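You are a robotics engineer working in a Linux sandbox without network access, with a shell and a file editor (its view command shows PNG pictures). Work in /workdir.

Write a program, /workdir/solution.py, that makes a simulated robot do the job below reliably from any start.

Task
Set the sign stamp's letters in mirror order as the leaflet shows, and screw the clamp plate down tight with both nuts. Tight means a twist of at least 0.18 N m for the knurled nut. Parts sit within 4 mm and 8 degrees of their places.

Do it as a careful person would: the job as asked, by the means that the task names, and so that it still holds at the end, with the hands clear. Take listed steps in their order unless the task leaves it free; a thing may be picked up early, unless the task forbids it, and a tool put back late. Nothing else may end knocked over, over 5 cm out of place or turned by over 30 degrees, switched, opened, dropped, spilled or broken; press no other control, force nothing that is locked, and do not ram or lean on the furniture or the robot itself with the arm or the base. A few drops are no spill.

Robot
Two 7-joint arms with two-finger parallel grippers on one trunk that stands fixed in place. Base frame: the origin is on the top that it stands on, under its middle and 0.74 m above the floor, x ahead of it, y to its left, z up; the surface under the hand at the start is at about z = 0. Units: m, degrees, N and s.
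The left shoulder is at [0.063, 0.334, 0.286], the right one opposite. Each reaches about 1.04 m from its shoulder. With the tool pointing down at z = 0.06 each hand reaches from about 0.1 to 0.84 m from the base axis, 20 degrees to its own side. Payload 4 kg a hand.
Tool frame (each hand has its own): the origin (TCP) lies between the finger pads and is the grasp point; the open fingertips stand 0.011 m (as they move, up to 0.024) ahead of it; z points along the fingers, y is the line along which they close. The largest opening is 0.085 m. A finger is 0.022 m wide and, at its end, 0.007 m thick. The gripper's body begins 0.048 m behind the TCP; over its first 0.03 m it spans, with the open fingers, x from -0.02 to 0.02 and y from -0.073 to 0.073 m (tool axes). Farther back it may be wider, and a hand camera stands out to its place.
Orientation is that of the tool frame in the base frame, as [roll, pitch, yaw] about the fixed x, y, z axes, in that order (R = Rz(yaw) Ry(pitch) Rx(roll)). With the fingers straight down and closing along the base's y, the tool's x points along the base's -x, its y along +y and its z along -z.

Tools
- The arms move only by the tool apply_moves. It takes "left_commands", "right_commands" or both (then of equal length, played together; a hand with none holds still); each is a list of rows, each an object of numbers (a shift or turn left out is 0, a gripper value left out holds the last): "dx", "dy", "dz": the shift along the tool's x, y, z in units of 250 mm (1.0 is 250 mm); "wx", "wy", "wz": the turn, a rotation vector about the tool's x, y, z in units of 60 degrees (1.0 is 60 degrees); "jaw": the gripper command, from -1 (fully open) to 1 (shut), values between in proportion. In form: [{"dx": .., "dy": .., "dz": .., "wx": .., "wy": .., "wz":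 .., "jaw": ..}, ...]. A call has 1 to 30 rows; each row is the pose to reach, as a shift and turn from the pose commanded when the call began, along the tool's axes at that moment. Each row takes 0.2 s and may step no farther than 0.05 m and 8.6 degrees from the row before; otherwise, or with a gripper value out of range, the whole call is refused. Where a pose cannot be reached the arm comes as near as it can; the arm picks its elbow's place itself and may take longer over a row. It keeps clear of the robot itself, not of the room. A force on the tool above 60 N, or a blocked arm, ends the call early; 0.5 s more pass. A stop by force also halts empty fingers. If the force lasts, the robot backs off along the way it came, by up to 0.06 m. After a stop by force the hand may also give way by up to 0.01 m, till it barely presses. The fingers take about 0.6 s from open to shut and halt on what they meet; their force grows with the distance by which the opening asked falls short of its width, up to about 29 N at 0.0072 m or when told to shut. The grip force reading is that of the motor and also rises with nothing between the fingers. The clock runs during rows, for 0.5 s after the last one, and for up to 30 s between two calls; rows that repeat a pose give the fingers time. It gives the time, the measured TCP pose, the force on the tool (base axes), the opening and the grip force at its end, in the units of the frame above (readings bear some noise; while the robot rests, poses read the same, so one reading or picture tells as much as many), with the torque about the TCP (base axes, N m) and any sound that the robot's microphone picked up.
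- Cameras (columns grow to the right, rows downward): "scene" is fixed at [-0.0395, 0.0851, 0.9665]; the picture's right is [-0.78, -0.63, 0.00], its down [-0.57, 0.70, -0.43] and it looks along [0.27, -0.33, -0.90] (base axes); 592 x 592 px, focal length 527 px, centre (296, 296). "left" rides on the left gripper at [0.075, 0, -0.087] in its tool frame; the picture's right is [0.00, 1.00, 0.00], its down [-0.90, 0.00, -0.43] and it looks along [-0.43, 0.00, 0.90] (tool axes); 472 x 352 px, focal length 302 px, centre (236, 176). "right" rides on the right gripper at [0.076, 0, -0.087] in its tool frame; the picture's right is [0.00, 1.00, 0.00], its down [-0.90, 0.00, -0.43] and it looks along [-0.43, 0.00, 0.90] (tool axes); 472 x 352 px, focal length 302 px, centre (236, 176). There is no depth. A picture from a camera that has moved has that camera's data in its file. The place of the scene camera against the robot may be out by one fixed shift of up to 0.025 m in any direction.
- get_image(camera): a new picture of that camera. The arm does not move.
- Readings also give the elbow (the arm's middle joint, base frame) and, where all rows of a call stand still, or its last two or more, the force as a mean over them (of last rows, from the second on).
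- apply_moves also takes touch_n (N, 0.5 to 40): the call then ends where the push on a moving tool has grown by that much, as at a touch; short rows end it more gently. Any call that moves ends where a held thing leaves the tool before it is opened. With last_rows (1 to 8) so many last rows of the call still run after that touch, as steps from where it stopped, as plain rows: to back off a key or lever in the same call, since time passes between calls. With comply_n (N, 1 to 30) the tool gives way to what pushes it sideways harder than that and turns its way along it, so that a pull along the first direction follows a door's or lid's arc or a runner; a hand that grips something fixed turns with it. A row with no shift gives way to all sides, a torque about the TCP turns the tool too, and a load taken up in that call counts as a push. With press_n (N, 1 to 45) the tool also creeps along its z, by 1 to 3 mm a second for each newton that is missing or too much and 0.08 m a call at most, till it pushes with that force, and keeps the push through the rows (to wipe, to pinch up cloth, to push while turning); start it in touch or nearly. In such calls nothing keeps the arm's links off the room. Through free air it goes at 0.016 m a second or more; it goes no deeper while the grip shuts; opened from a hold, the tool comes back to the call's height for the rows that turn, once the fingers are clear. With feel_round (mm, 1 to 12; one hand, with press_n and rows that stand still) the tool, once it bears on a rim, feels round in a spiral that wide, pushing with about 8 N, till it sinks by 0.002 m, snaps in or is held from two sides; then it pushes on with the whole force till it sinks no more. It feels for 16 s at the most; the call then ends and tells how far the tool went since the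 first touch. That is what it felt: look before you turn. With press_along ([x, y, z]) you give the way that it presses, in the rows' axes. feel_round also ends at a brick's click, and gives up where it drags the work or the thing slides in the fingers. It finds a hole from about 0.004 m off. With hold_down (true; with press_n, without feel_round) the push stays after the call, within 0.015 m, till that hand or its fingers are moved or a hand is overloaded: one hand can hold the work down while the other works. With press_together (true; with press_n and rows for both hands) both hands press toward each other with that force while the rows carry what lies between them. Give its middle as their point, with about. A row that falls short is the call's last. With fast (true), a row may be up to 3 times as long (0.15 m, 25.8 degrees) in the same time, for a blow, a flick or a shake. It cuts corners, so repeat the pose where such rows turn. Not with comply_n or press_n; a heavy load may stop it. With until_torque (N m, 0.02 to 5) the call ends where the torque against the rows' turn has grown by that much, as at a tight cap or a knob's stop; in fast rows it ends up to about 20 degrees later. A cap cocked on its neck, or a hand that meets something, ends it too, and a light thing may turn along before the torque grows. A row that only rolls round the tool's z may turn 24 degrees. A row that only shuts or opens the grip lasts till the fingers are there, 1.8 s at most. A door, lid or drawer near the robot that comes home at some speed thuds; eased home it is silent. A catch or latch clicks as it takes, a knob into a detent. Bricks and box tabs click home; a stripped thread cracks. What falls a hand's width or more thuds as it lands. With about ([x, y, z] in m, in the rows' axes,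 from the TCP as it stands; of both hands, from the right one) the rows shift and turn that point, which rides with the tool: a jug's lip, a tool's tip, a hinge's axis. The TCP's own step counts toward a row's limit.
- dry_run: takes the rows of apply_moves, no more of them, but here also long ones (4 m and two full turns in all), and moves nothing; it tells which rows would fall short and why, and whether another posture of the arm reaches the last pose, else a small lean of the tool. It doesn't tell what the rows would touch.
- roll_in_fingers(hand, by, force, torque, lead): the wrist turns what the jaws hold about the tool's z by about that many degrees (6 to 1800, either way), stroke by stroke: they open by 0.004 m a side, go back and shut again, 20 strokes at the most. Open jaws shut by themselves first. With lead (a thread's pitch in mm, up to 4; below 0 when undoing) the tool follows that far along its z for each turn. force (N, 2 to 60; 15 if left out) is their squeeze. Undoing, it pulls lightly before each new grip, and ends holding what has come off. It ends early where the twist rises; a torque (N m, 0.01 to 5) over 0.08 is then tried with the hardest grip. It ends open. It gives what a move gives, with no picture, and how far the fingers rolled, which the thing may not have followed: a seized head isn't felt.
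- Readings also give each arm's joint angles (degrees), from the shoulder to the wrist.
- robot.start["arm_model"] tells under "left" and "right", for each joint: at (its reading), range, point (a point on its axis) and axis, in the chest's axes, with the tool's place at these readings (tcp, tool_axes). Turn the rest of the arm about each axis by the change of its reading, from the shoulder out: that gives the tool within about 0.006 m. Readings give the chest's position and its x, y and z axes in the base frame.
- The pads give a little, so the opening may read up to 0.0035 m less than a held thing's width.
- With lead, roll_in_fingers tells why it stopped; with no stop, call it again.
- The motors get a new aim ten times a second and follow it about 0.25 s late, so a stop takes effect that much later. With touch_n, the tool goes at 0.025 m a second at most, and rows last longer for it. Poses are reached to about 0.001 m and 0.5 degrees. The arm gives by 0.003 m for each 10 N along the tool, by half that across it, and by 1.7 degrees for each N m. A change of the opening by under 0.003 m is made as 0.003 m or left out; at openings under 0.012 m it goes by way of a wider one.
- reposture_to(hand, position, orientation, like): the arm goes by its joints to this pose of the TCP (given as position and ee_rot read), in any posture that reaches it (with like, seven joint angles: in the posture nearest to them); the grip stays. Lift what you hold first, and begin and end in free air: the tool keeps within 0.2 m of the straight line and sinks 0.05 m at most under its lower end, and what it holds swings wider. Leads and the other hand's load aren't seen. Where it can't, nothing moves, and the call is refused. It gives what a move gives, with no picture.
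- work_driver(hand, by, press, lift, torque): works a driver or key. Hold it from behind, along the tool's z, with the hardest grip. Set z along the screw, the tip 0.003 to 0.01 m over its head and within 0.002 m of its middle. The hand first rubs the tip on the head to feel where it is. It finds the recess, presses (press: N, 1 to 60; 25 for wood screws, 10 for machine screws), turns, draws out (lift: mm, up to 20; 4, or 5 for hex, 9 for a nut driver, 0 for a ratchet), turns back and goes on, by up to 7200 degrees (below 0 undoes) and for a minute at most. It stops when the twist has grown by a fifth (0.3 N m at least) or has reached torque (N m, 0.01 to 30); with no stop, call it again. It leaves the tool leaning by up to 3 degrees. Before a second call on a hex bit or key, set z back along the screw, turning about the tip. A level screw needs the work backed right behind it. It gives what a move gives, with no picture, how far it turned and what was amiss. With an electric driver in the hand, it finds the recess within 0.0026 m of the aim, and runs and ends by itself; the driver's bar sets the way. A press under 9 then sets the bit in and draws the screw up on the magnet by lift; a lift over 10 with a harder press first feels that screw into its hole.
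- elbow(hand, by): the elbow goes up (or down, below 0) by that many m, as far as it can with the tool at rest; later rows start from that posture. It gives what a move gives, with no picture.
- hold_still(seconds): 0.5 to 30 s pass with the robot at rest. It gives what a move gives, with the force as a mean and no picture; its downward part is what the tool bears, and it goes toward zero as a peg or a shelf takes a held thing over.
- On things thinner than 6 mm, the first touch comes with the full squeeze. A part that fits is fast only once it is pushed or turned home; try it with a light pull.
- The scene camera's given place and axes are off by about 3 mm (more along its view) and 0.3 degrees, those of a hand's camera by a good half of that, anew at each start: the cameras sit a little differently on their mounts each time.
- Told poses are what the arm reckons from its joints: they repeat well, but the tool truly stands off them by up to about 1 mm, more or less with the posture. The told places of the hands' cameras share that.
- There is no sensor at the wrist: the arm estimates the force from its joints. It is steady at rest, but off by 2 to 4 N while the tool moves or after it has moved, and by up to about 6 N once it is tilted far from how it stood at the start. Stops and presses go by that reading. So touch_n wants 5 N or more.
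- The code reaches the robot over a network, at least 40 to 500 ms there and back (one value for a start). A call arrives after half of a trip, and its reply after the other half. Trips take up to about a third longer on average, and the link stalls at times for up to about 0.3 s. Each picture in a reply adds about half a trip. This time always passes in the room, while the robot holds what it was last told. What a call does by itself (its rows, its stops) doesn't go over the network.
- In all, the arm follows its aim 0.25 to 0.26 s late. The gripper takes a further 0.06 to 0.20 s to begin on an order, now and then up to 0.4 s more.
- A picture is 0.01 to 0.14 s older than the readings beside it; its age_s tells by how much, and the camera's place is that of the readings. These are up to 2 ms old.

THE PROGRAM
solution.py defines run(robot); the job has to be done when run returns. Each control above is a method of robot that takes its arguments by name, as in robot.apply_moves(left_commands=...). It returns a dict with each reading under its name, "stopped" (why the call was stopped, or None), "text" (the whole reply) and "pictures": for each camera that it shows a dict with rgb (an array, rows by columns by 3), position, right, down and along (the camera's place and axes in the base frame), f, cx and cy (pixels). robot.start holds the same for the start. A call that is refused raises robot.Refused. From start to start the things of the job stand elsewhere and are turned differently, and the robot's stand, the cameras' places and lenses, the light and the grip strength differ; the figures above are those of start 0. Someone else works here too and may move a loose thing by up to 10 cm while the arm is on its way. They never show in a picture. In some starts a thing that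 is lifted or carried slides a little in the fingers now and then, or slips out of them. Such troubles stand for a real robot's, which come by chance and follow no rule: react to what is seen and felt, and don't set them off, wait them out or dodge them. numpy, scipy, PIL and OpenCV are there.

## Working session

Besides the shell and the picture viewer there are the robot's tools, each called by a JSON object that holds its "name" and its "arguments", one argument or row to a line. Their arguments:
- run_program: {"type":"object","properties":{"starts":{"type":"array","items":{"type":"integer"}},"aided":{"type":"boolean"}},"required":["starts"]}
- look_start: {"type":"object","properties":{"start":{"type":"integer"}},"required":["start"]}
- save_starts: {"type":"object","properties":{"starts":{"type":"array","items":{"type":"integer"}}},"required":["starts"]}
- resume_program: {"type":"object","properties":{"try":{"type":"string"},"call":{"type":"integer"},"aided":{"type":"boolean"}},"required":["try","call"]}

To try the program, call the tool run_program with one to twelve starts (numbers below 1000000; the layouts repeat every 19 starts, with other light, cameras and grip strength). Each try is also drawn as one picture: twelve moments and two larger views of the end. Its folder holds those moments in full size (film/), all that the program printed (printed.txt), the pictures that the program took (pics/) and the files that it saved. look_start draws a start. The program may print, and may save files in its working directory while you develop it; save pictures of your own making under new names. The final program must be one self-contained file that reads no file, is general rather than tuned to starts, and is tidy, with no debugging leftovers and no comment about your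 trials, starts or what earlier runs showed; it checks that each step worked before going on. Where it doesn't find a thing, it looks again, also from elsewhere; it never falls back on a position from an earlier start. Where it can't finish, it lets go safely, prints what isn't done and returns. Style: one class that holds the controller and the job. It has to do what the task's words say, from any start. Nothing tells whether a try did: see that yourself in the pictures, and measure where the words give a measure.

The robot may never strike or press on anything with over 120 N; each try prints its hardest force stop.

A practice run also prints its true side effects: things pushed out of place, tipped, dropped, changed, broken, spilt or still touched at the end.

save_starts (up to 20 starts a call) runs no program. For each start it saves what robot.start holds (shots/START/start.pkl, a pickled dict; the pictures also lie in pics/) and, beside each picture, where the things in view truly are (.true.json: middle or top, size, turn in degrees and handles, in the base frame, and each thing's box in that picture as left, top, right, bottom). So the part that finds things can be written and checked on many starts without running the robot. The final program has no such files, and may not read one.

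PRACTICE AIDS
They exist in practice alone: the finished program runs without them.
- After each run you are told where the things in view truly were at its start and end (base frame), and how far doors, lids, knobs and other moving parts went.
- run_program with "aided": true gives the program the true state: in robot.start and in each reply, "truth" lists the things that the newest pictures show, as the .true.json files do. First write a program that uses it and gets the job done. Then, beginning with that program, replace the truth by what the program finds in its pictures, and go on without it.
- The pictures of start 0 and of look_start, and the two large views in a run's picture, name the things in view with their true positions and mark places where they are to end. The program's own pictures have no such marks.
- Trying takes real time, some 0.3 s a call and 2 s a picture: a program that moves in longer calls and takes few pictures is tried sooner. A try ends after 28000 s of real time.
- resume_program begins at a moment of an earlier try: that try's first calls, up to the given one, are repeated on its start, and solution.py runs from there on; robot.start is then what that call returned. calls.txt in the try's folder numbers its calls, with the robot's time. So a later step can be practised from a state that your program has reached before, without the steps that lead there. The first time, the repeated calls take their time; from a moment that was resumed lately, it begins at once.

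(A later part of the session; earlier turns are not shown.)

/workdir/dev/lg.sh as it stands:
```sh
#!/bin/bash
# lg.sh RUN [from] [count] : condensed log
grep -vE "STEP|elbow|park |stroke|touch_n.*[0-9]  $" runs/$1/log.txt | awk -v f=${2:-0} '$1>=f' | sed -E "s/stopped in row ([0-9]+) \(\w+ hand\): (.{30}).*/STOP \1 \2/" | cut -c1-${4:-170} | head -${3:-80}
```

```bash
cd /workdir; cat src/40_grasp.py
```

```text
    # ---------------------------------------------------------------- taking things and putting them down

    @staticmethod
    def grip(height, spin, aside=0.0):
        """An upright thing's pose in the tool frame when the middle of the pads lies at this height on it."""
        return inv(shift(aside, 0, height) @ turn("z", spin) @ DOWN @ shift(z=-PAD))

    def fitting_grips(self, thing):
        """The grips in which a thing can go to its place on the bed."""
        if thing.kind == "nut":
            return [self.grip(0.0145, spin) for spin in range(0, 360, 30)]
        if thing.kind == "stamp":
            return [self.grip(0.029, spin, aside=0.004) for spin in (0, 180)]
        return [self.grip(0.001 * (thing.pose[2, 3] < 0.004), spin) for spin in (0, 180)]

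    def any_grips(self, thing):
        """Grips on a part however it lies: along a level axis, leaning or not, with the fingers clear of its floor.

        The plate is gripped at both edges, or at one edge and through the farther window.
        """
        kind, pose = thing.kind, thing.pose
        if kind == "plate":
            for along, across, spin in itertools.product((0, 0.02, -0.02), (0, BAR_GRIP, -BAR_GRIP), (0, 180)):
                yield self.grip(0.001, spin, along) @ shift(y=across)
            return
        floor = pose[2, 3] - self.settled(kind, pose)[2, 3]
        clearances = (0.0015, 0.008) if kind == "stamp" and floor > 0.005 else (0.0015,)
        stances = [(lean, 0) for lean in (0, 20, -20, 35, -35, 48, -48)] + [(0, 0.004), (0, -0.004)]
        for (axis, height), side, (lean, aside) in itertools.product(AXES[kind], (1, -1), stances):
            across, over_foot = side * pose[:3, :3] @ axis, kind == "stamp" and axis[1] and pose[2, 2] < -0.3
            if abs(across[2]) < 0.5 and not over_foot:
                ahead, tool = unit(across * across[2] - [0, 0, 1]), shift(*pose[:3, 3] + height * pose[:3, 2])
                tool[:3, :3] = np.c_[np.cross(across, ahead), across, ahead]
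                tool = tool @ turn("y", lean) @ shift(aside, 0, -PAD)
                lowest = self.lowest_finger(tool, self.width(kind, inv(tool) @ pose))
                for rise in {max(floor + clearance - lowest, 0) for clearance in clearances}:
                    yield inv(shift(*ahead * rise / ahead[2]) @ tool) @ pose

    @staticmethod
    def width(kind, grip):
        """How wide a thing is between the pads."""
        if kind == "stamp":
            return (STAMP_WIDTH, STAMP_DEPTH, STAMP_TOP)[abs(grip[1, :3]).argmax()]
        return PLATE_WIDTH - 2 * abs(grip[1, 3]) if kind == "plate" else 2 * NUT_RADIUS - 0.001

    @staticmethod
    def awry(kind, pose):
        """How many quarter turns a part lies from upright; a nut has no upside."""
        return round(min(lean_of(pose), 180 - lean_of(pose) if kind == "nut" else 180) / 90)

    def resting(self, kind, grip):
        """The most upright lie in which a part in this grip can be put down, high enough for the fingers to clear the table."""
        lies = [turn("x", angle) for angle in (0, 180, 90, -90)] + [turn("y", angle) for angle in (90, -90)]
        lie = self.settled(kind, min(lies, key=lambda lie: (max(lean_of(lie @ inv(grip) @ DOWN), 54), self.awry(kind, lie))))
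        return shift(z=max(0.001 - self.lowest_finger(lie @ inv(grip), self.width(kind, grip)), 0)) @ lie

    def room(self, hand, pose, back, balls, ignore):
        """The least gap on a straight move between a tool pose and another; negative if the arm cannot make it."""
        poses = self.line(back, pose, 0.012)
        return self.gaps(hand, poses, balls, ignore).min() if self.attainable(hand, np.array([back, *poses])) else -1.0

    def ways(self, thing, slot=None):
        """The ways of taking a thing, each with its cost; with a slot, only those that get it there."""
        kind, on_bed = thing.kind, [self.bed, *self.known(state=("set",))]
        flips = (0, 180) if slot and thing.glyph in SAME_UPSIDE_DOWN else (0,)
        grips = self.fitting_grips(thing) if slot else self.any_grips(thing)
        ignore = [thing, *self.known("rest", ("fixed",))] if kind == "plate" else [thing]
        for hand, flip, grip in itertools.product(sorted(self.calibrated), flips, grips):
            grasp = thing.pose @ turn("z", flip) @ inv(grip)
            hover, width = grasp @ shift(z=-HOVER[kind]), self.width(kind, grip)
            if any(hand == barred[0] and self.alike(hover, barred[1]) for barred in self.barred):
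                continue
            opening = min(width + 0.014, FULL_OPENING)
            balls = self.hand_balls(opening)
            deepest = shift(z=0.003 * (kind == "plate")) @ grasp  # the fingertips may touch what the plate lies on
            gap = self.room(hand, deepest, hover, balls, ignore)
            if gap > 0:  # the shut fingers must not catch a neighbour, nor the hover lie among clutter
                gap = min(gap, self.gaps(hand, [deepest], self.hand_balls(width - 0.002), ignore)[0] + 0.001)
                gap *= self.gaps(hand, [hover], balls, ignore)[0] > 0.002
            if slot and kind != "nut" and gap > 0:
                goal = self.bed.pose @ slot.place @ inv(grip)
                gap = min(gap, self.room(hand, goal, shift(z=0.07) @ goal, balls, [thing, *on_bed]))
            if gap > (0.002 if slot and kind != "plate" else 0.0):
                step, awry = to_vector(inv(self.tool(hand)) @ hover), self.awry(kind, self.resting(kind, grip))
                cost = norm(step[:3]) + norm(step[3:]) / 600 + 0.3 * (hand in self.parked) + 0.1 * self.cramped(hand)
                cost += 20 * abs(grip[0, 3]) * (kind == "plate")
                cost += lean_of(grasp @ DOWN) / 100 + 0.3 * (grasp[2, 0] < -0.1) + 100 * max(0.008 - gap, 0) + 1.5 * awry
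                strain = max(self.to_polar(hand, grasp)[1] - 0.6, 0)
                cost += 10 * strain + 2 * (kind == "nut" and self.cramped(hand)) - 1.2 * self.in_view(hand, thing, hover)
                yield SimpleNamespace(thing=thing, hand=hand, grip=grip, flip=flip, grasp=grasp, hover=hover,
                                      opening=opening, awry=awry, strain=strain, direct=slot is not None, cost=cost)

    @staticmethod
    def alike(first, second):
        step = to_vector(inv(first) @ second)
        return norm(step[:3]) < 0.012 and norm(step[3:]) < 16

    def in_view(self, hand, thing, hover):
        """Whether the hand stands at this hover and has just seen the thing from there."""
        return self.latest is not None and thing.seen_in == self.latest.number and self.alike(self.tool(hand), hover)

    def holds(self, hand):
        """Whether the hand still has its load; a lost one is struck off, to be sought again."""
        load = self.held[hand]
        if load is not None and abs(self.opening(hand) - self.width(load.kind, load.grip)) > 0.006:
            self.forget(load)
            self.held[hand] = None
        return self.held[hand] is not None

    def take(self, way):
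        """Goes down from the hover, shuts the fingers on the thing and comes back with it."""
        hand, thing = way.hand, way.thing
        self.straight(hand, way.grasp @ shift(z=-0.04), opening=way.opening)
        self.straight(hand, way.grasp, stride=0.004, touch_n=TOUCH + 2)
        if norm(self.tool(hand)[:3, 3] - way.grasp[:3, 3]) < 0.004:
            thing.grip = way.grip.copy()
            thing.grip[[0, 2], 3] = (inv(self.tool(hand)) @ thing.pose)[[0, 2], 3]
            self.set_jaw(hand, 0.0)
            thing.state, thing.hand, self.held[hand] = "held", hand, thing
            if self.holds(hand):
                self.lift(hand, 0.012, stride=0.006)
            else:
                self.set_jaw(hand, way.opening)
        else:
            self.forget(thing)
        self.straight(hand, way.hover, stride=0.015)
        return self.holds(hand)

    def go_for(self, things, slot=None):
        """Goes to look at the handiest of these things, or takes it if it is in view; gives the way once it is taken."""
        ways = [way for thing in things for way in self.ways(thing, slot)] or [way for thing in things for way in self.ways(thing)]
        way = min(ways, key=lambda way: way.cost, default=None)
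        if way is None:
            self.barred = []
            self.misses.append(things[0].pose)
            self.nudge(things[0])
            return None
        if self.in_view(way.hand, way.thing, way.hover):
            if self.take(way):
                self.barred = []
                return way
            self.misses.append(way.thing.pose)
        elif self.travel(way.hand, way.hover, way.opening, way.grasp):
            if self.observe(way.hand).number == way.thing.seen_in:
                return None
            self.misses.append(way.thing.pose)
            self.forget(way.thing)
        self.barred.append((way.hand, way.hover))
        return None

    def pushes(self, thing):
        """Level pushes with the shut fingertips that would take a thing to where it can be gripped, each with its cost."""
        pose, middle, balls = thing.pose, self.middle(thing.kind, thing.pose), self.hand_balls(0.0)
        for ahead in np.c_[circle(1, 12), np.zeros(12)]:
            thing.pose = shift(*0.05 * ahead) @ pose
            costs = [way.cost for way in self.ways(thing)]
            thing.pose, track = pose, self.line(shift(*middle), shift(*middle + 0.05 * ahead), 0.01)
            for hand, lean, roll in itertools.product(sorted(self.calibrated), (0, 25, 45), (0, 90, -90, 170)) if costs else ():
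                tool = flat(*middle[:2], self.to_polar(hand, shift(*middle) @ DOWN)[0]) @ turn("y", lean) @ turn("z", roll)
                tool = tool @ DOWN @ shift(z=-self.fingertip(0.0))
                tool = shift(z=0.003 - self.lowest_finger(tool, 0.0)) @ tool
                start, end = shift(*-0.04 * ahead) @ tool, shift(*0.025 * ahead) @ tool
                gap = min(self.room(hand, start, shift(z=0.06) @ start, balls, ()), self.room(hand, end, start, balls, [thing]),
                          self.gaps(hand, track, np.array([(0, 0, 0, 0.011)]), [thing]).min())
                if gap > 0.002:
                    yield SimpleNamespace(hand=hand, start=start, end=end, cost=min(costs) + lean / 100 + 100 * max(0.008 - gap, 0))

    def nudge(self, thing):
        """Takes another look at a thing that cannot be gripped, and pushes it a little way over the table."""
        seen = any(self.observe(hand).number == thing.seen_in for hand in itertools.islice(self.overlook(thing.pose), 3))
        if seen and thing.kind != "plate" and thing.pose[2, 3] < self.settled(thing.kind, thing.pose)[2, 3] + 0.005:
            for push in sorted(self.pushes(thing), key=lambda push: push.cost)[:4]:
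                if self.travel(push.hand, shift(z=0.06) @ push.start, 0.0, push.start):
                    if not self.straight(push.hand, push.start, stride=0.004, touch_n=TOUCH):
                        self.straight(push.hand, push.end, stride=0.004, touch_n=TOUCH + 2)
                    self.lift(push.hand, 0.06, stride=0.015)
                    break
        self.forget(thing)

    def measure_grip(self, view, hand):
        """Finds from a picture how the load really sits in the fingers, where it may have slid or swung."""
        load, tool = self.held[hand], self.tool(hand)
        closing, pads = abs(load.grip[1, :3]), shift(z=PAD)
        slid, swung = (np.r_[0.002 - 0.0015 * closing, 0.3 + swing * closing] for swing in (0.2, 3))
        pose, support, _ = self.fit([view], load, tool @ load.grip, slid, (6, 4, 2.5, 1.5))
        moves = itertools.product((0, -0.005, 0.005), (0, 0.005, 0.01, -0.005, -0.01), (0, -10, 10, -22, 22))
        for x, z, swing in moves if support < 0.7 else [(0, 0, 0)]:
            guess = tool @ pads @ shift(x, 0, z) @ turn("y", swing) @ inv(pads) @ load.grip
            other, its_support, _ = self.fit([view], load, guess, swung, (8, 5, 3, 2, 1.5))
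            if its_support > support + 0.05:
                pose, support = other, its_support
        if support > 0.45:
            load.grip = inv(tool) @ pose
        return support > 0.45

    def lower(self, hand, pose, beyond=0.001):
        """Lowers the load to a pose till it touches; gives how far above the pose it stayed."""
        goal = pose @ inv(self.held[hand].grip)
        self.straight(hand, shift(z=-beyond) @ goal, stride=0.003, touch_n=TOUCH)
        return self.tool(hand)[2, 3] - goal[2, 3]

    def let_go(self, hand, play=0.007):
        """Opens the fingers a little and backs away along them."""
        load = self.held[hand]
        load.pose, load.state, self.held[hand] = self.pose_of(load), "loose", None
        self.set_jaw(hand, min(self.width(load.kind, load.grip) + play, FULL_OPENING))
        start = self.tool(hand)
        self.straight(hand, start @ shift(z=-0.03), stride=0.008)
        self.straight(hand, start @ shift(z=-HOVER[load.kind]))

    def serves(self, thing, slot):
        """Whether a thing could be taken on with ease from where it lies: to its slot, or at least to a more upright lie."""
        awry = self.awry(thing.kind, thing.pose)
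        return any(way.awry < max(awry, 1) and not way.strain for way in self.ways(thing, None if awry else slot))

    def clear_spots(self, hand, slot):
        """Poses for the load on the bare table, nearest first, from which it could be taken on."""
        load, here = self.held[hand], self.tool(hand)
        balls = np.vstack([self.hand_balls(self.width(load.kind, load.grip) + 0.014), self.load_balls(load.kind, load.grip)])
        lie, across = self.resting(load.kind, load.grip), turn("z", 90)
        lie = turn("z", yaw_of(here @ across) - yaw_of(lie @ inv(load.grip) @ across)) @ lie
        bare = ndimage.binary_erosion(self.seen_free[..., 0], np.ones((7, 7) if load.kind != "plate" else (13, 13)))
        spots = MAP_POINTS[::2, ::2, 0][bare[::2, ::2]] * [1, 1, 0]
        for spot in spots[np.argsort(norm(spots - here[:3, 3], axis=1) + 0.5 * norm(spots - self.bed.pose[:3, 3], axis=1))]:
            if self.lonely(shift(*spot), 0.07):
                for spin in (0, 45, -45, 90, -90, 180):
                    pose = flat(*spot[:2], spin) @ lie
                    goal, there = pose @ inv(load.grip), SimpleNamespace(**dict(vars(load), pose=pose, state="loose"))
                    if self.room(hand, goal, goal @ shift(z=-0.06), balls, ()) > 0.007 and self.serves(there, slot):
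                        yield pose
                        break

    def lonely(self, pose, distance):
        return all(apart(pose, thing.pose) > distance for thing in self.known(state=("loose", "stray")))

    def put_aside(self, hand, slot=None):
        """Puts the load down on a clear spot of the table, as upright as the grip allows."""
        load = self.held[hand]
        for pose in itertools.islice(self.clear_spots(hand, slot), 6):
            goal = pose @ inv(load.grip)
            arrived = self.travel(hand, shift(z=0.06) @ goal, onward=goal)
            if not self.holds(hand):
                return
            if arrived:
                self.measure_grip(self.observe(hand), hand)
                if self.lonely(pose, 0.06):
                    self.straight(hand, shift(z=0.025) @ pose @ inv(load.grip))
                    self.lower(hand, pose, 0.003)
                    if self.holds(hand):
                        self.let_go(hand, 0.012)
                        if hasattr(load, "sights") or lean_of(load.pose) > 10 or self.observe(hand).number != load.seen_in:
                            self.forget(load)
                    return
        raise RuntimeError(f"there is no clear spot for a {load.kind}")
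```

```bash
cd /workdir; cat src/50_job.py
```

```text
    # ---------------------------------------------------------------- checking the bed

    def fit_bed(self, view, guess, spread, reaches):
        """Fits the bed near a guessed pose. A plate on it has some play there, so the two are fitted apart and then averaged."""
        others = self.opaque(self.known(state=("held", "stray", "loose")))
        if not self.known("plate", ("set",)):
            return self.fit([view], self.bed, guess, spread, reaches, others)
        move, place = guess @ inv(self.bed.pose), self.plate.slot.place
        rest = [(move @ pose, half) for pose, half in self.opaque(self.known("stamp", ("set",)) + self.known("nut", ("set",)))]
        plate = self.fit([view], self.plate, guess @ place, spread, reaches, others + rest)
        bed = self.fit([view], self.bed, plate[0] @ inv(place), level(0.001, 0.5), (3, 2, 1.5), others)
        between, count = to_vector(inv(bed[0] @ place) @ plate[0]), bed[2] + plate[2]
        return bed[0] @ from_vector(between / 2), (bed[1] * bed[2] + plate[1] * plate[2]) / max(count, 1), count

    def measure_bed(self, view):
        """Finds the bed in a picture, near where it stood or else anywhere; gives whether it did."""
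        pose, support, count = self.fit_bed(view, self.bed.pose, level(0.002, 1), (5, 3, 2, 1.5))
        if support < 0.85:
            found, bar = self.best_place(view, "bed")[1], support + 0.08
            found = found @ turn("z", 180 * (abs(wrap(yaw_of(found) - yaw_of(self.bed.pose))) > 90))
            for guess, (x, y) in itertools.product((self.bed.pose, found), [(0, 0), *circle(0.0025, 4), *circle(0.006, 8)]):
                other = self.fit_bed(view, guess @ shift(x, y), level(0.003, 2), (6, 4, 2, 1.5))
                if other[1] > max(bar, support) and other[2] > max(0.6 * count * (guess is not found), 80):
                    pose, support, count = other
        self.last = support, count
        if support < 0.55 or count < 40:
            return False
        self.bed.pose = pose
        for thing in self.known("stamp") + self.known("nut"):
            if thing.pose[2, 3] < 0.005 and self.within(thing, self.bed):
                thing.state = "gone"  # it was a set part, seen before the bed was known to have moved
        return True

    def measure_stud(self, view, place):
        """Shifts the bed till a nut's stud stands where a picture shows it, lighter than the plate; gives whether it does."""
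        foot = self.bed.pose @ place
        rings = [np.c_[circle(STUD_RADIUS, 16), np.full(16, z)] for z in (0, STUD_TOP - NUT_SEAT - 0.001)]
        outline, step = self.project(view, carry(foot, np.vstack(rings))), 0.25
        middle, size = outline.mean(axis=0), self.pixel_size(view, foot[:3, 3])
        half, reach, rim = (int(length / size / step) for length in (0.008, 0.008, 0.002))
        hull = cv2.convexHull(np.int32((outline - middle) / step + half + 0.5))
        inside = cv2.fillConvexPoly(np.zeros((2 * half + 1,) * 2, np.float32), hull, 1)
        near = cv2.dilate(inside, np.ones((2 * rim + 1,) * 2))
        light = self.sample(np.log(view.signal[..., 0] + 4), self.grid(np.r_[middle, 0], 2 * (half + reach) + 1, step)[..., :2])
        _, best, _, peak = cv2.minMaxLoc(np.nan_to_num(cv2.matchTemplate(light, inside, cv2.TM_CCOEFF_NORMED, mask=near)))
        height = (NUT_SEAT + STUD_TOP) / 2
        move = self.on_level(view, middle + (np.array(peak) - reach) * step, height) - self.on_level(view, middle, height)
        self.last = best, move
        if best > 0.66:
            self.bed.pose = shift(*move) @ self.bed.pose
        return best > 0.66

    def sits(self, views, part):
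        """Whether pictures show a set part in its slot, or None if they show too little of it. A nut may stand high on its stud."""
        place, is_nut = self.pose_of(part), part.kind == "nut"
        others = self.opaque([other for other in self.known(state=("set", "stray", "loose")) if other is not part])
        top = carry(place, np.c_[circle(0.008, 8), np.full(8, 2 * MIDDLE[part.kind] + 0.001)])
        showing = [view for view in views if self.in_sight(view, top, others).all()]
        guesses, reaches = [place @ shift(z=rise) for rise in ((0, 0.005) if is_nut or len(views) > 1 else (0,))], (6, 4, 2, 1.5)
        if part.glyph:
            guesses = [guess @ shift(x) for guess in guesses for x in np.arange(-3, 6) * 0.001]
            guesses = [max(guesses, key=lambda guess: sum(self.likeness(view, part.glyph, guess) for view in showing))]
            reaches = (3, 2, 1.5)
        spread = [0.002, 0.001, 0.002 if len(views) > 1 else 0.0005, 1.5, 1.5, 2]
        pose, support, count = max((self.fit(views, part, guess, spread, reaches, others) for guess in guesses), key=lambda fit: fit[1])
        like = max((self.likeness(view, part.glyph, pose) for view in showing), default=0) if part.glyph else 1
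        off = to_vector(inv(place) @ pose)
        self.trace("sits", part.kind, part.glyph, len(views), len(showing), support, count, like, (off * [1e3, 1e3, 1e3, 1, 1, 1]).round(1))
        if count < 25 or not (showing or part.kind == "plate"):
            return None
        if is_nut and off[2] > 0.002 and len(views) > 1:
            part.tight = False
        return bool(support > 0.5 and like > 0.6 and np.all(abs(off) < [0.0055, 0.003, 0.01 if is_nut else 0.003, 5, 5, 6]))

    def note_set(self, part, slot):
        """Notes a part as set in a slot. After a nut, both nuts are due to be tried."""
        part.state, part.slot = "set", slot
        for nut in self.known("nut", ("set",)):
            nut.tight = False

    def check_set(self, hand, part, slot):
        """Looks whether a part that was let go sits in its slot."""
        self.note_set(part, slot)
        view = self.look(hand)
        last_stamp = part.kind == "stamp" and not self.open_slots("stamp")
        self.unchecked |= not (self.measure_bed(view) and self.sits([view], part)) or last_stamp

    def inspect(self):
        """Looks over the bed from several sides; what is not in its slot is struck off, to be sought and set again."""
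        covered = self.known("plate", ("set",))
        doubted, views = [part for part in self.known(state=("set",)) if not (covered and part.kind == "stamp")], []
        verdicts = [None] * len(doubted)
        for hand in itertools.islice(self.overlook(self.bed.pose), 4):
            view, before = self.look(hand), self.bed.pose
            if self.measure_bed(view):
                for earlier in views:
                    earlier.told = self.bed.pose @ inv(before) @ earlier.told
                views.append(view)
                for k, part in enumerate(doubted if len(views) > 1 else ()):
                    verdict = verdicts[k] or self.sits(views[-2:], part)
                    verdicts[k] = verdicts[k] if verdict is None else verdict
            if len(views) == 3 or (len(views) == 2 and all(verdicts)):
                break
        if not views:
            self.search(lambda: self.latest is not None and self.measure_bed(self.latest), "the type bed")
            return
        for part, verdict in zip(doubted, verdicts):
            if verdict is False:
                self.unset(part)
        self.unchecked = False

    def unset(self, part):
        """Strikes off a part that is not in its slot; the stamps after it in its row have to come out too."""
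        x, y, _ = part.slot.place[:3, 3]
        for later in self.known("stamp", ("set",)):
            if part.kind == "stamp" and later.slot.place[1, 3] == y and later.slot.place[0, 3] > x:
                later.pose, later.state = self.pose_of(later), "loose"
        self.forget(part)

    # ---------------------------------------------------------------- setting the parts

    def bring(self, hand, place, height, aside=(0, 0)):
        """Carries the load to just above its place on the bed, and measures both from there."""
        load = self.held[hand]
        for _ in range(4):
            goal = self.bed.pose @ place @ inv(load.grip)
            arrived = self.travel(hand, self.bed.pose @ shift(*aside, height) @ place @ inv(load.grip), onward=goal)
            if not self.holds(hand):
                return False
            if arrived:
                view = self.look(hand)
                if not self.measure_grip(view, hand) or (load.kind == "nut" and lean_of(load.grip @ DOWN) > 8):
                    return False
                if not self.measure_bed(view) + (load.kind == "nut" and self.measure_stud(view, place)):
                    self.unchecked = True
                    return False
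                if self.alike(self.bed.pose @ place @ inv(load.grip), goal):
                    return self.holds(hand)
        return False

    def hold_at(self, hand, place, height, **options):
        """Takes the load, if it is still there, straight to a height over a place on the bed."""
        if self.holds(hand):
            self.straight(hand, shift(z=height) @ self.bed.pose @ place @ inv(self.held[hand].grip), **options)

    def height_over(self, hand, place):
        return (inv(self.bed.pose @ place) @ self.pose_of(self.held[hand]))[2, 3]

    def feel_in(self, hand, width):
        """Feels round with the load, which bears on a rim, till it sinks."""
        self.play(hand, [self.aim[hand]] * 2, press_n=8.0, feel_round=width)

    def seat_stamp(self, hand, slot):
        """Lowers the held stamp into its row beside the last one, and slides it up to that."""
        stamp = self.held[hand]
        for stray in (0, 0.0007, -0.0007):
            place = shift(slot.slide + stray) @ slot.place
            if not self.bring(hand, place, 0.052):
                return False
            if stray:
                self.close_row(hand, slot)
            self.hold_at(hand, place, 0.012 if stray else 0.042, stride=0.005)
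            if 0.0025 < self.lower(hand, self.bed.pose @ place) < 0.021 and self.holds(hand):
                self.feel_in(hand, 2)
            if not self.holds(hand):
                return False
            above = self.height_over(hand, place)
            if above < 0.0025:
                along = (inv(self.pose_of(stamp)) @ self.bed.pose @ slot.place)[0, 3] * (slot.slide > 0)
                slide = self.bed.pose[:3, 0] * along + [0, 0, max(0.0004 - above, 0)]
                self.straight(hand, shift(*slide) @ self.tool(hand), stride=0.001, touch_n=TOUCH)
                return self.holds(hand)
            self.lift(hand, 0.052 - above, stride=0.01)
            if not self.holds(hand):
                return False
        return False

    def close_row(self, hand, slot):
        """Pushes the stamps of a row together with the held one, whose foot stays above the rim."""
        touching = shift(slot.slide - ROW_GAP) @ slot.place
        self.hold_at(hand, shift(0.01) @ touching, 0.052)
        self.hold_at(hand, shift(0.01) @ touching, 0.012, stride=0.004, touch_n=TOUCH)
        self.hold_at(hand, touching, 0.012, stride=0.002, touch_n=TOUCH)

    def wriggle(self, hand, place, heights, width, rows):
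        """Takes the load from one height over a place to another in spirals, so that its edges find their way.

        Gives whether it got there without meeting a push.
        """
        count, grip = np.arange(1, rows + 1), self.held[hand].grip
        radii = width * (1 - abs(count % 48 / 24 - 1))
        points = np.c_[radii[:, None] * turn("z", 45 * count)[:, :2, 0], np.linspace(*heights, rows)]
        poses = np.array([self.bed.pose @ place @ shift(*point) @ inv(grip) for point in points])
        return not self.play(hand, poses, touch_n=TOUCH + 3)

    def seat_plate(self, hand, slot):
        """Lowers the held plate over the stamps and then over the studs; it has to stay level, or it wedges."""
        stamps, studs = POCKET_FLOOR + STAMP_BODY - PLATE_ON_BED, STUD_TOP - PLATE_ON_BED
        heights = (stamps + 0.003, stamps - 0.002, studs + 0.0015, studs - 0.0035, studs - 0.007)
        for width in (0.0013, 0.0018, 0.0023):
            tool = inv(self.bed.pose) @ self.tool(hand)
            lookout = 0.045 * np.sign(self.held[hand].grip[0, 0]), np.copysign(0.07, tool[1, 3])  # the camera over the bed's end
            if not self.bring(hand, slot.place, 0.075, lookout):
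                return False
            self.hold_at(hand, slot.place, 0.065)
            self.hold_at(hand, slot.place, heights[0], stride=0.008)
            legs = zip(zip(heights, heights[1:]), (width, width / 2, width, width / 2), (72, 24, 120, 24))
            if all(self.holds(hand) and self.wriggle(hand, slot.place, *leg) for leg in legs) and self.holds(hand):
                for _ in range(2):
                    above = self.lower(hand, self.bed.pose @ slot.place)
                    if min(above, self.lowest_finger(self.tool(hand), PLATE_WIDTH) - BED_TOP) < 0.0025 or not self.holds(hand):
                        return self.holds(hand)
                    self.wriggle(hand, slot.place, (above + 0.001, 0.002), width / 2, 48)
                    if not self.holds(hand):
                        return False
            if self.holds(hand):
                self.wriggle(hand, slot.place, (self.height_over(hand, slot.place) + 0.002, heights[0] + 0.005), 0.001, 48)
            self.hold_at(hand, slot.place, 0.075, stride=0.01)
            if not self.holds(hand):
                return False
        return False

    def seat_nut(self, hand, slot):
        """Sets the held nut on its stud and starts it on the thread, turning it about its own axis."""
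        nut = self.held[hand]
        place = slot.place @ turn("z", yaw_of(inv(self.bed.pose) @ self.station(hand, slot) @ turn("z", -60) @ nut.grip))
        for _ in range(3):
            if not self.bring(hand, place, 0.045):
                return False
            self.hold_at(hand, place, 0.018, stride=0.008)
            if self.holds(hand) and self.lower(hand, self.bed.pose @ place, -0.004) > 0.009 and self.holds(hand):
                self.feel_in(hand, 3)
            if not self.holds(hand):
                return False
            off = (inv(self.bed.pose @ place) @ self.pose_of(nut))[:3, 3]
            self.trace("nut at", off)
            if off[2] < 0.009 and norm(off[:2]) < 0.006:
                axis = shift(*self.pose_of(nut)[:3, 3])
                self.play(hand, axis @ turn("z", np.linspace(-7.5, -120, 16)) @ inv(axis) @ self.aim[hand], press_n=5.0)
                return self.holds(hand)
            self.lift(hand, 0.04, stride=0.01)
            if not self.holds(hand):
                return False
        return False

    def station(self, hand, slot):
        """The tool's pose half way through a stroke on a nut, rolled so that the hand has the most room."""
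        balls, on_bed = self.hand_balls(NUT_OPENING), [self.bed, *self.known(state=("set",))]
        over = self.bed.pose @ slot.place @ shift(z=0.003 + self.fingertip(2 * NUT_RADIUS)) @ DOWN
        polar, options = self.to_polar(hand, over), []
        for polar[3] in (0, 30, -30, 60, -60, 90, -90):
            pose = self.from_polar(hand, polar)[0]
            options.append((self.gaps(hand, pose @ turn("z", np.linspace(-80, 80, 9)), balls, on_bed).min().clip(max=0.015), pose))
        return max(options, key=lambda option: option[0])[1]

    def roll(self, hand, pose, opening=None, **options):
        """Goes to a pose that differs mostly by a roll: all else is made good first, since a pure roll may go faster."""
        angle = yaw_of(inv(self.aim[hand]) @ pose)
        rest = angle - np.clip(angle, -6, 6)
        poses = [*self.line(self.aim[hand], pose @ turn("z", -rest), 0.008),
                 *pose @ turn("z", np.linspace(-rest, 0, int(np.ceil(abs(rest) / 22)) + 1)[1:])]
        return self.play(hand, poses, opening, **options)

    def stroke(self, hand, start):
        """Grips the nut on its stud, turns it by one stroke and lets go; gives the widths between the pads before and after."""
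        self.roll(hand, start, NUT_OPENING)
        self.play(hand, [start, start], 0.0)
        before = self.opening(hand)
        if abs(before - 2 * NUT_RADIUS) < 0.005:
            self.roll(hand, start @ turn("z", STROKE), until_torque=0.9)
        after = self.opening(hand)
        self.set_jaw(hand, NUT_OPENING)
        return before, after

    def tighten(self, hand, station):
        """Turns a nut till it stands fast and the pads, at their full squeeze, ride up over its knurls; gives whether they did.

        That takes about twice the twist that is asked for. A stroke begins on the flats where the last one ended,
        and its length brings the pads onto a ridge if the nut does not follow.
        """
        angle, rises = -STROKE / 2, 0
        for count in range(28):
            before, after = self.stroke(hand, station @ turn("z", angle))
            self.trace("stroke", count, angle, before * 1e3, after * 1e3, ((self.tool(hand) - station)[:3, 3] * 1e3).round(1), self.state[hand + "_joint angles"][2])
            rises += after - before > 0.0009
            if rises == 2 or abs(after - 2 * NUT_RADIUS) > 0.005:
                break
            angle += STROKE + KNURL / 4 * (after > 2 * NUT_RADIUS - 0.0014)
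            angle = (angle + (STROKE + KNURL) / 2) % KNURL - (STROKE + KNURL) / 2
        return rises == 2

    def turn_down(self, nut):
        """Goes down over a nut that sits on its stud, and tightens it."""
        hand, slot = nut.hand, nut.slot
        self.count_try(slot)
        grasp = self.station(hand, slot) @ turn("z", -STROKE / 2)
        if self.travel(hand, shift(z=HOVER["nut"]) @ grasp, NUT_OPENING + 0.006, grasp) and self.measure_bed(self.look(hand)):
            station = self.station(hand, slot)
            grasp = station @ turn("z", -STROKE / 2)
            self.straight(hand, shift(z=0.03) @ grasp)
            self.straight(hand, grasp, stride=0.004, touch_n=TOUCH + 2)
            nut.tight = norm(self.tool(hand)[:3, 3] - grasp[:3, 3]) < 0.003 and self.tighten(hand, station)
            self.lift(hand, HOVER["nut"], stride=0.015)
        self.unchecked |= not nut.tight or (not self.open_slots() and all(nut.tight for nut in self.known("nut", ("set",))))

    # ---------------------------------------------------------------- the job

    @staticmethod
    def places():
        """The slots on the bed in the order in which they are filled. The stamps of a row, but for the last, are slid together."""
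        for y, glyphs in ROWS:
            for index, glyph in enumerate(glyphs):
                slide = ROW_GAP * (index < len(glyphs) - 1)
                place = shift((index + 0.5) * STAMP_WIDTH - POCKET_LENGTH / 2 + ROW_GAP - slide, y, POCKET_FLOOR)
                name = f"the {glyph} stamp of the {'upper' if y > 0 else 'lower'} row"
                yield SimpleNamespace(kind="stamp", glyph=glyph, name=name, place=place, slide=slide, tries=0)
        yield SimpleNamespace(kind="plate", glyph=None, name="the clamp plate", place=shift(z=PLATE_ON_BED), tries=0)
        for x, side in ((-STUD_X, "left"), (STUD_X, "right")):
            yield SimpleNamespace(kind="nut", glyph=None, name=f"the {side} nut", place=shift(x, 0, NUT_SEAT), tries=0)

    def open_slots(self, kind=None):
        taken = [part.slot for part in self.known(state=("set",))]
        return [slot for slot in self.slots if kind in (None, slot.kind) and not any(slot is one for one in taken)]

    @staticmethod
    def count_try(slot):
        slot.tries += 1
        if slot.tries > 8:
            raise RuntimeError(f"{slot.name} does not go home")

    def claim(self):
        """Counts a nut that is found on its stud as set, since it must not be pulled; likewise the plate, if it lies home."""
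        for slot in self.open_slots():
            place = self.bed.pose @ slot.place
            for part in self.known(slot.kind, ("loose", "stray")) if slot.kind != "stamp" else ():
                off = self.middle(slot.kind, part.pose) - self.middle(slot.kind, place)
                if slot.kind == "nut":
                    home = norm(off[:2]) < 0.009 and -0.008 < off[2] < 0.014 and not self.open_slots("plate")
                else:
                    home = norm(off) < 0.003 and abs(part.pose[:3, 0] @ place[:3, 0]) > 0.9995 and not self.open_slots("stamp")
                if home:
                    self.count_try(slot)
                    self.note_set(part, slot)
                    part.hand = min(sorted(self.calibrated), key=lambda hand: abs(norm(place[:2, 3] - SHOULDER[hand][:2]) - 0.42) + 0.1 * self.cramped(hand))
                    self.unchecked = True
                    break

    def in_the_way(self):
        """The things that have to be put down properly before the job goes on; those that can be taken come first."""
        strays = self.known(state=("stray",)) + [thing for thing in self.known() if thing.kind != "plate" and thing.pose[2, 3] > 0.005]
        free = [thing for thing in strays if any(self.ways(thing))]
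        beside = [thing for thing in self.known() if thing.kind != "plate" and any(apart(thing.pose, stray.pose) < 0.06 for stray in strays)]
        return free or [thing for thing in beside if any(self.ways(thing))] or strays

    def fill(self, slot):
        """Takes the next step towards getting a part into a slot."""
        self.search(lambda: self.known(slot.kind, glyph=slot.glyph) or self.in_the_way(), slot.name)
        things = self.known(slot.kind, glyph=slot.glyph)
        if slot.kind == "plate" and things and abs(wrap(yaw_of(self.plate.pose) - yaw_of(self.bed.pose))) > 90:
            self.plate.pose = self.plate.pose @ turn("z", 180)
        way = self.go_for(things, slot) if things else None
        if way is None:
            return
        self.count_try(slot)
        seat = {"stamp": self.seat_stamp, "plate": self.seat_plate, "nut": self.seat_nut}[slot.kind]
        if way.direct and seat(way.hand, slot):
            self.let_go(way.hand, 0.01 if slot.kind == "nut" else 0.007)
            self.check_set(way.hand, way.thing, slot)
        elif self.holds(way.hand):
            self.put_aside(way.hand, slot)

    def step(self):
        """Does the first thing that is still to be done; gives whether there was any."""
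        self.claim()
        slack, open_slots = [nut for nut in self.known("nut", ("set",)) if not nut.tight], self.open_slots()
        if self.spill is not None:
            self.look_round()
        elif self.unchecked:
            self.inspect()
        elif strays := self.in_the_way():
            if way := self.go_for(strays):
                self.unchecked |= apart(way.grasp, self.bed.pose) < 0.13
                self.put_aside(way.hand)
        elif slack:
            self.turn_down(max(slack, key=lambda nut: nut.slot.place[0, 3]))
        elif open_slots:
            self.fill(open_slots[0])
        else:
            return False
        return True

    def do_job(self):
        self.get_ready()
        if all(self.step() for _ in range(300)):
            raise RuntimeError("too much went wrong")

    def withdraw(self):
        """Puts down what a hand still holds, and takes both hands clear of the work."""
        for hand in sorted(SIDE, key=lambda hand: hand in self.parked):
            with contextlib.suppress(RuntimeError, self.robot.Refused):
                if self.holds(hand):
                    self.put_aside(hand)
            with contextlib.suppress(RuntimeError, self.robot.Refused):
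                if self.holds(hand):
                    self.lift(hand, -self.tool(hand)[2, 3], stride=0.004, touch_n=TOUCH)
                    self.let_go(hand)
                if hand not in self.parked:
                    self.set_jaw(hand, self.opening(hand) + 0.007)
                    self.lift(hand, max(0.12 - self.tool(hand)[2, 3], 0), stride=0.015)
                    self.park(hand)

    def run(self):
        try:
            self.do_job()
        except Exception as trouble:
            undone = [f"{slot.name} is not in place" for slot in self.open_slots()]
            undone += [f"{nut.slot.name} is not tight" for nut in self.known("nut", ("set",)) if not nut.tight]
            print(f"Not done, since {trouble}: {'; '.join(undone) or 'the last check is missing'}.")
        else:
            print("Done: the letters are set, the plate is on and both nuts are tight.")
        self.withdraw()

    def trace(self, *words):
        pass


def run(robot):
    SignStamp(robot).run()
```

```bash
cd /workdir; cat src/37_track.py; bash dev/lg.sh 028_start16 0 400 200 | grep -n "" | sed -n '1,40p'; ls runs/028_start16
```

```text
    # ---------------------------------------------------------------- keeping track of the table

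    def known(self, kind=None, state=("loose",), glyph=None):
        return [thing for thing in self.things if thing.state in state and kind in (None, thing.kind) and glyph in (None, thing.glyph)]

    def missing(self, kind):
        """How many parts of a kind are unaccounted for, or known only as strays."""
        needed = collections.Counter(slot.glyph for slot in self.slots if slot.kind == kind)
        return sum((needed - collections.Counter(thing.glyph for thing in self.known(kind, ("loose", "held", "set")))).values())

    def forget(self, thing):
        """Strikes off a thing that is not as it should be, so that it is sought again."""
        self.spill, self.wary = self.pose_of(thing), True
        self.unchecked |= bool(self.known(state=("set",))) and apart(self.spill, self.bed.pose) < 0.2
        thing.state = "gone"
        if thing is self.plate:
            self.plate = None

    def chart(self, view, margin=2):
        """Marks as free the air through which a picture shows the bare table, and measures the distances to all the rest."""
        bare = cv2.erode(view.table.astype(np.uint8), np.ones((2 * margin + 1,) * 2))
        self.seen_free |= self.sample(bare, self.project(view, MAP_POINTS).reshape(-1, MAP_SHAPE[2], 2)).reshape(MAP_SHAPE) > 0.5
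        floor = MAP_POINTS[:, :, 0]
        for pose, half in self.solids([thing for thing in self.known(state=("loose", "fixed")) if thing is not self.leaflet]) + [MAST_BOX]:
            self.explained |= np.all(abs((floor - pose[:3, 3] * [1, 1, 0]) @ pose[:3, :3]) < half + 0.018, axis=-1)
        for x, y, _ in (*SHOULDER.values(), (0, 0, 0)):
            self.explained |= norm(floor[..., :2] - (x, y), axis=-1) < 0.1
        if self.leaflet:
            x, y, _ = np.moveaxis(carry(inv(self.leaflet.pose), floor), -1, 0)
            slope = (abs(x) < LEAFLET_WIDTH / 2 + 0.02) & (y > -0.03) & (y < WALL_BEHIND)
        else:
            slope = False
        table = ndimage.binary_opening(self.seen_free[..., 0], np.ones((3, 3)))
        corners = np.vstack([np.argwhere(table), (np.array(self.roomy) - MAP_CORNER[:2]) / MAP_CELL])
        over_table = cv2.fillConvexPoly(np.zeros(MAP_SHAPE[:2], np.uint8), cv2.convexHull(np.int32(corners[:, ::-1])), 1) > 0
        lowest = np.where(self.seen_free.any(axis=2), self.seen_free.argmax(axis=2), MAP_SHAPE[2])
        lowest[over_table] = lowest[over_table].clip(max=round(TALLEST / MAP_CELL))
        lowest[self.explained | slope] = 0
        taken = np.arange(MAP_SHAPE[2]) < lowest[..., None]
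        self.clutter = np.where(taken, 0.5 - ndimage.distance_transform_edt(taken), ndimage.distance_transform_edt(~taken) - 0.5) * MAP_CELL

    def note_leaflet(self, view):
        if self.leaflet is None or (self.leaflet.support < 0.85 and not self.calibrated):
            score, pose = self.best_place(view, "leaflet")
            if score > (self.leaflet.support if self.leaflet else 0.5):
                self.leaflet = self.replace(self.leaflet, SimpleNamespace(kind="leaflet", glyph=None, state="fixed", pose=pose, support=score))

    def replace(self, old, new):
        if old is not None:
            old.state = "gone"
        if new is not None:
            self.things.append(new)
        return new

    def note_slabs(self, view):
        """Looks for the bed and the plate if their places aren't known."""
        if self.bed is None:
            self.bed = self.replace(None, self.slab_in(view, "bed"))
            if self.bed:
                self.bed.state = "fixed"
        if self.plate is None:
            self.plate = self.replace(None, self.slab_in(view, "plate"))
            if self.plate and not self.known("rest", ("fixed",)):
                self.things.append(SimpleNamespace(kind="rest", glyph=None, state="fixed", pose=self.plate.pose @ shift(z=-PLATE_ON_REST)))

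    def within(self, thing, slab):
        """Whether a thing's place on the table lies within the outline of the bed or of the plate."""
        if slab is None or slab.state == "held":
            return False
        return max(abs((inv(self.pose_of(slab)) @ thing.pose)[:2, 3]) - SOLIDS[slab.kind][0][1][:2]) < 0.004

    def note_loose(self, view):
        """Brings the loose things up to date: new ones are added, missing ones struck off, and sharper sightings replace older ones."""
        found = [*self.stamps_in(view), *self.nuts_in(view)]
        found = [new for new in found if not self.within(new, self.bed) and not self.within(new, self.plate)]
        for thing in self.known():
            twins = [new for new in found if new.kind == thing.kind and apart(new.pose, thing.pose) < 0.016]
            found = [new for new in found if not any(new is twin for twin in twins)]
            inside = np.vstack([carry(pose, np.c_[circle(0.4, 6), np.zeros(6)] * half) for pose, half in self.solids([thing])])
            near = self.pixel_size(view, thing.pose[:3, 3]) < SHARP and self.in_sight(view, inside).mean() > 0.5
            if twins:
                if twins[0].blur < max(thing.blur, SHARP) or apart(twins[0].pose, thing.pose) > 0.008:
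                    vars(thing).update(vars(twins[0]))
            elif thing.kind != "plate" and self.share(view, view.table, inside) > 0.7:
                thing.state = "gone"
            elif near:
                fallen = thing.kind == "plate" and lean_of(thing.pose) > 0
                spread = [0.004, 0.004, 0.003 * fallen, 4 * fallen, 2 * fallen, 3]
                again = self.sighting(view, thing.kind, thing.pose, spread, (9, 6, 4, 2, 1.5), thing.glyph)
                if again.support > 0.65 and again.evidence > 30:
                    vars(thing).update(vars(again))
        self.things += found

    def note_strays(self, view, kind):
        """Seeks the stamps or nuts that are unaccounted for among things that lie anyhow."""
        earlier, others = self.known(kind, ("stray",)), self.known(state=("loose", "held", "set", "fixed"))
        found = list(self.strays_in(view, kind, others, earlier)) if self.missing(kind) else []
        for old in earlier:
            middle = self.middle(kind, old.pose)
            twins = [new for new in found if norm(self.middle(kind, new.pose) - middle) < 0.02]
            if twins:
                found = [new for new in found if new is not twins[0]]
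                vars(old).update(vars(twins[0]))
            elif (not self.missing(kind) or self.share(view, view.table, self.grid(middle, 3, 0.004).reshape(-1, 3)) > 0.7
                  or any(norm(self.middle(kind, thing.pose) - middle) < 0.012 for thing in self.known(kind))):
                old.state = "gone"
        self.things += [new for new in found if sum(apart(new.pose, miss) < 0.025 for miss in self.misses) < 5]

    def observe(self, hand):
        view = self.look(hand)
        self.note_leaflet(view)
        self.note_slabs(view)
        self.note_loose(view)
        for kind in LIES if self.wary else ():
            self.note_strays(view, kind)
        self.chart(view)
        return view

    def lookouts(self, hand, scatter):
        """Poses, in clear air, from which a hand overlooks its side of the table; scatter moves them about."""
        balls = self.hand_balls(FULL_OPENING)
        for bearing, radius in LOOKOUTS:
            bearing, roll = np.array([bearing, 0]) + scatter * self.random.uniform(-1, 1, 2) * [20, 100]
            for shrink, height in itertools.product((1, 0.8, 0.6, 0.4), (0.27 - 0.05 * scatter, CRUISE)):
                pose = self.from_polar(hand, [SIDE[hand] * bearing, max(radius * shrink, 0.1), height, roll, 0, 0])[0]
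                pose = pose @ shift(z=-WRIST_TO_TCP) @ turn("y", 12) @ shift(z=WRIST_TO_TCP)
                if self.attainable(hand, pose[None]) and self.gaps(hand, [pose], balls)[0] > 0.015:
                    yield pose
                    break

    def survey(self, enough=lambda: False, scatter=0):
        """Looks over the table with each empty hand, till it has seen enough."""
        for hand in sorted(SIDE, key=lambda hand: hand in self.parked):
            for pose in self.lookouts(hand, scatter) if self.held[hand] is None else ():
                if enough():
                    return
                if self.travel(hand, pose, FULL_OPENING):
                    self.observe(hand)

    def search(self, wanted, name):
        """Gives what wanted() finds among the known things, after looking for it from more and more places if need be."""
        for scatter in (0, 1, 1):
            if not wanted():
                self.survey(wanted, scatter)
                self.wary |= bool(self.calibrated) and not wanted()
        if not wanted():
            raise RuntimeError(f"{name} cannot be found")
        return wanted()

    def overlook(self, place, hands=()):
        """Takes a hand over a place at three rolls, and then the next hand; yields the hand at each stop."""
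        balls = self.hand_balls(FULL_OPENING)
        far = {hand: max(norm(place[:2, 3] - SHOULDER[hand][:2]), 0.55) + 0.1 * (hand in self.parked) for hand in self.calibrated}
        for hand in hands or sorted(far, key=far.get):
            polar = self.to_polar(hand, shift(*place[:2, 3], 0.17) @ DOWN)
            polar[1], first = np.clip(polar[1], 0.25, 0.66), 1 if self.to_polar(hand, self.tool(hand))[3] > 0 else -1
            for roll in (110, 0, -110):
                for polar[3] in first * (roll + np.array([0, 25, -25, 50, -50])):
                    pose = self.from_polar(hand, polar)
                    if self.gaps(hand, pose, balls)[0] > 0.011 and self.travel(hand, pose[0], FULL_OPENING):
                        self.raise_elbow(hand, 0.03)
                        yield hand
                        break

    def look_round(self):
        """Looks down on the place where a thing went missing, till all parts are accounted for."""
        stops, self.spill = self.overlook(self.spill), None
        for _ in range(3):
            if self.plate and all(self.missing(kind) <= len(self.known(kind, ("stray",))) for kind in LIES):
                return
            for hand in itertools.islice(stops, 1):
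                self.observe(hand)

    def calibrate(self, hand):
        """Measures how a hand's camera sits on its mount, from pictures of the bed at several rolls."""
        views = [self.observe(hand) for _ in self.overlook(self.search(lambda: self.bed, "the type bed").pose, [hand])]
        if len(views) > 1:
            mount, reaches = self.mount[hand], (8, 6, 4, 3, 2, 2, 1.5, 1.5)
            pose, support, _ = self.fit(views, self.bed, self.bed.pose, level(0.005, 3), reaches, calibrate=True)
            if support > 0.6:
                self.bed.pose = pose
                self.calibrated.add(hand)
                return
            self.mount[hand] = mount
            self.bed = self.replace(self.bed, None)

    def get_ready(self):
        """Gets to know the table, and the mounts of both cameras."""
        for hand in SIDE:
            self.roomy += list(carry(self.tool(hand), self.hand_balls(FULL_OPENING)[:, :3])[:, :2])
        for camera, picture in self.robot.start["pictures"].items():
            view = self.view_of(camera, picture)
            if camera in SIDE:
                self.note_leaflet(view)
            self.chart(view, 2 if camera in SIDE else 14)
        for hand in SIDE:
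            self.lift(hand, max(CRUISE - self.tool(hand)[2, 3], 0))
        self.survey()
        for hand in ("right", "left") * 3:
            if hand not in self.calibrated:
                self.calibrate(hand)
        if not self.calibrated:
            raise RuntimeError("the type bed cannot be measured")
1:  2    4.5 survey
2:  7   10.8  observe left view3 AFINPdnn
3: 10   15.5  observe left view4 AFIINPdnn
4: 13   19.9  observe left view5 AFIINPdnn
5: 16   23.9  observe left view6 AFIINPdnn
6: 19   27.9  observe left view7 AFIINPdnn
7: 24   38.3  observe right view8 AFIINPSddnnp
8: 27   41.9  observe right view9 AFGIINPSddnnp
9: 30   45.2  observe right view10 AFGIINPSddnnp
10: 33   48.6  observe right view11 AFGIINPRSddnnp
11: 36   52.3  observe right view12 AFGIINPRRSddnnp
12: 40   59.4 observe right view13 AFGIINPRRSddnnp
13: 44   65.5 observe right view14 AFGIINPRRSddnnp
14: 48   72.1 observe right view15 AFGIINPRRSddnnp
15: 48   72.1 mount right [-1.0, 0.11, -1.24, 0.18, -0.02, -0.0] [0.9322 631] P(0.2515 -0.0653 -0.0000 y-89.5 l0.0)
16: 53   82.1 observe left view16 AFGIINPRRSddnnp
17: 57   87.8 observe left view17 AFGIINPRRSddnnp
18: 61   94.2 observe left view18 AFGIINPRRSddnnp
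19: 61   94.2 mount left [-1.86, -0.09, -1.21, -0.06, 0.05, 0.05] [0.9722 622] P(0.2502 -0.0668 -0.0000 y-89.3 l0.0)
20: 64   97.4 observe left view19 AFGIINPRRSddnnp
21: 64   97.4 take way(left stamp:G:loose P(0.2724 -0.2774 0.0410 y-155.4 l0.0))
22: 69  106.0 seat_stamp left the G stamp of the upper row
23: 73  114.4  grip view20 True [3.4, -0.8, 0.5, 0.0, -0.7, 0.1] sup [0.4239 134]
24: 73  114.4  bed view20 True [-0.3, 0.2, -0.0] sup [0.9217 156]
25: 80  126.8 bed view21 True [-0.2, -0.0, 0.0] sup [0.9498 191]
26: 80  126.8 sits stamp G 1 1 0.6988 158 0.9792 [0.1, 0.2, 0.0, 0.4, -1.0, 0.7]
27: 83  130.4 observe left view22 AFIINPRRSddnnp
28: 83  130.4 take way(left stamp:N:loose P(0.0735 -0.0916 0.0410 y25.4 l0.0))
29: 88  139.3 seat_stamp left the N stamp of the upper row
30: 91  142.3  grip view23 True [-0.1, -0.9, -0.5, 0.1, -0.4, 0.1] sup [0.8736 152]
31: 91  142.3  bed view23 True [0.3, -0.0, -0.0] sup [0.8995 156]
32: 98  153.8 bed view24 True [0.1, 0.0, 0.0] sup [0.992 191]
33: 98  153.8 sits stamp N 1 1 0.7756 132 0.9804 [-0.5, -0.0, 0.1, 0.6, -0.1, 0.8]
34:102  163.7 observe left view25 AFIIPRRSddnnp
35:102  163.7 take way(left stamp:I:loose P(0.4396 0.2531 0.0410 y176.1 l0.0))
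36:107  172.2 seat_stamp left the I stamp of the upper row
37:110  175.9  grip view26 True [-1.5, -0.9, -1.7, 0.2, -0.7, -0.0] sup [0.9115 85]
38:110  175.9  bed view26 True [-0.3, 0.2, -0.0] sup [0.9191 136]
39:117  186.7 bed view27 True [0.4, -0.4, 0.1] sup [0.9903 186]
40:117  186.7 sits stamp I 1 1 0.9084 135 0.9562 [0.4, 0.3, -0.1, 0.3, 0.8, 0.2]
calls.txt
film
film.png
log.txt
pics
printed.txt
snaps.pkl
solution.py
views.pkl
```

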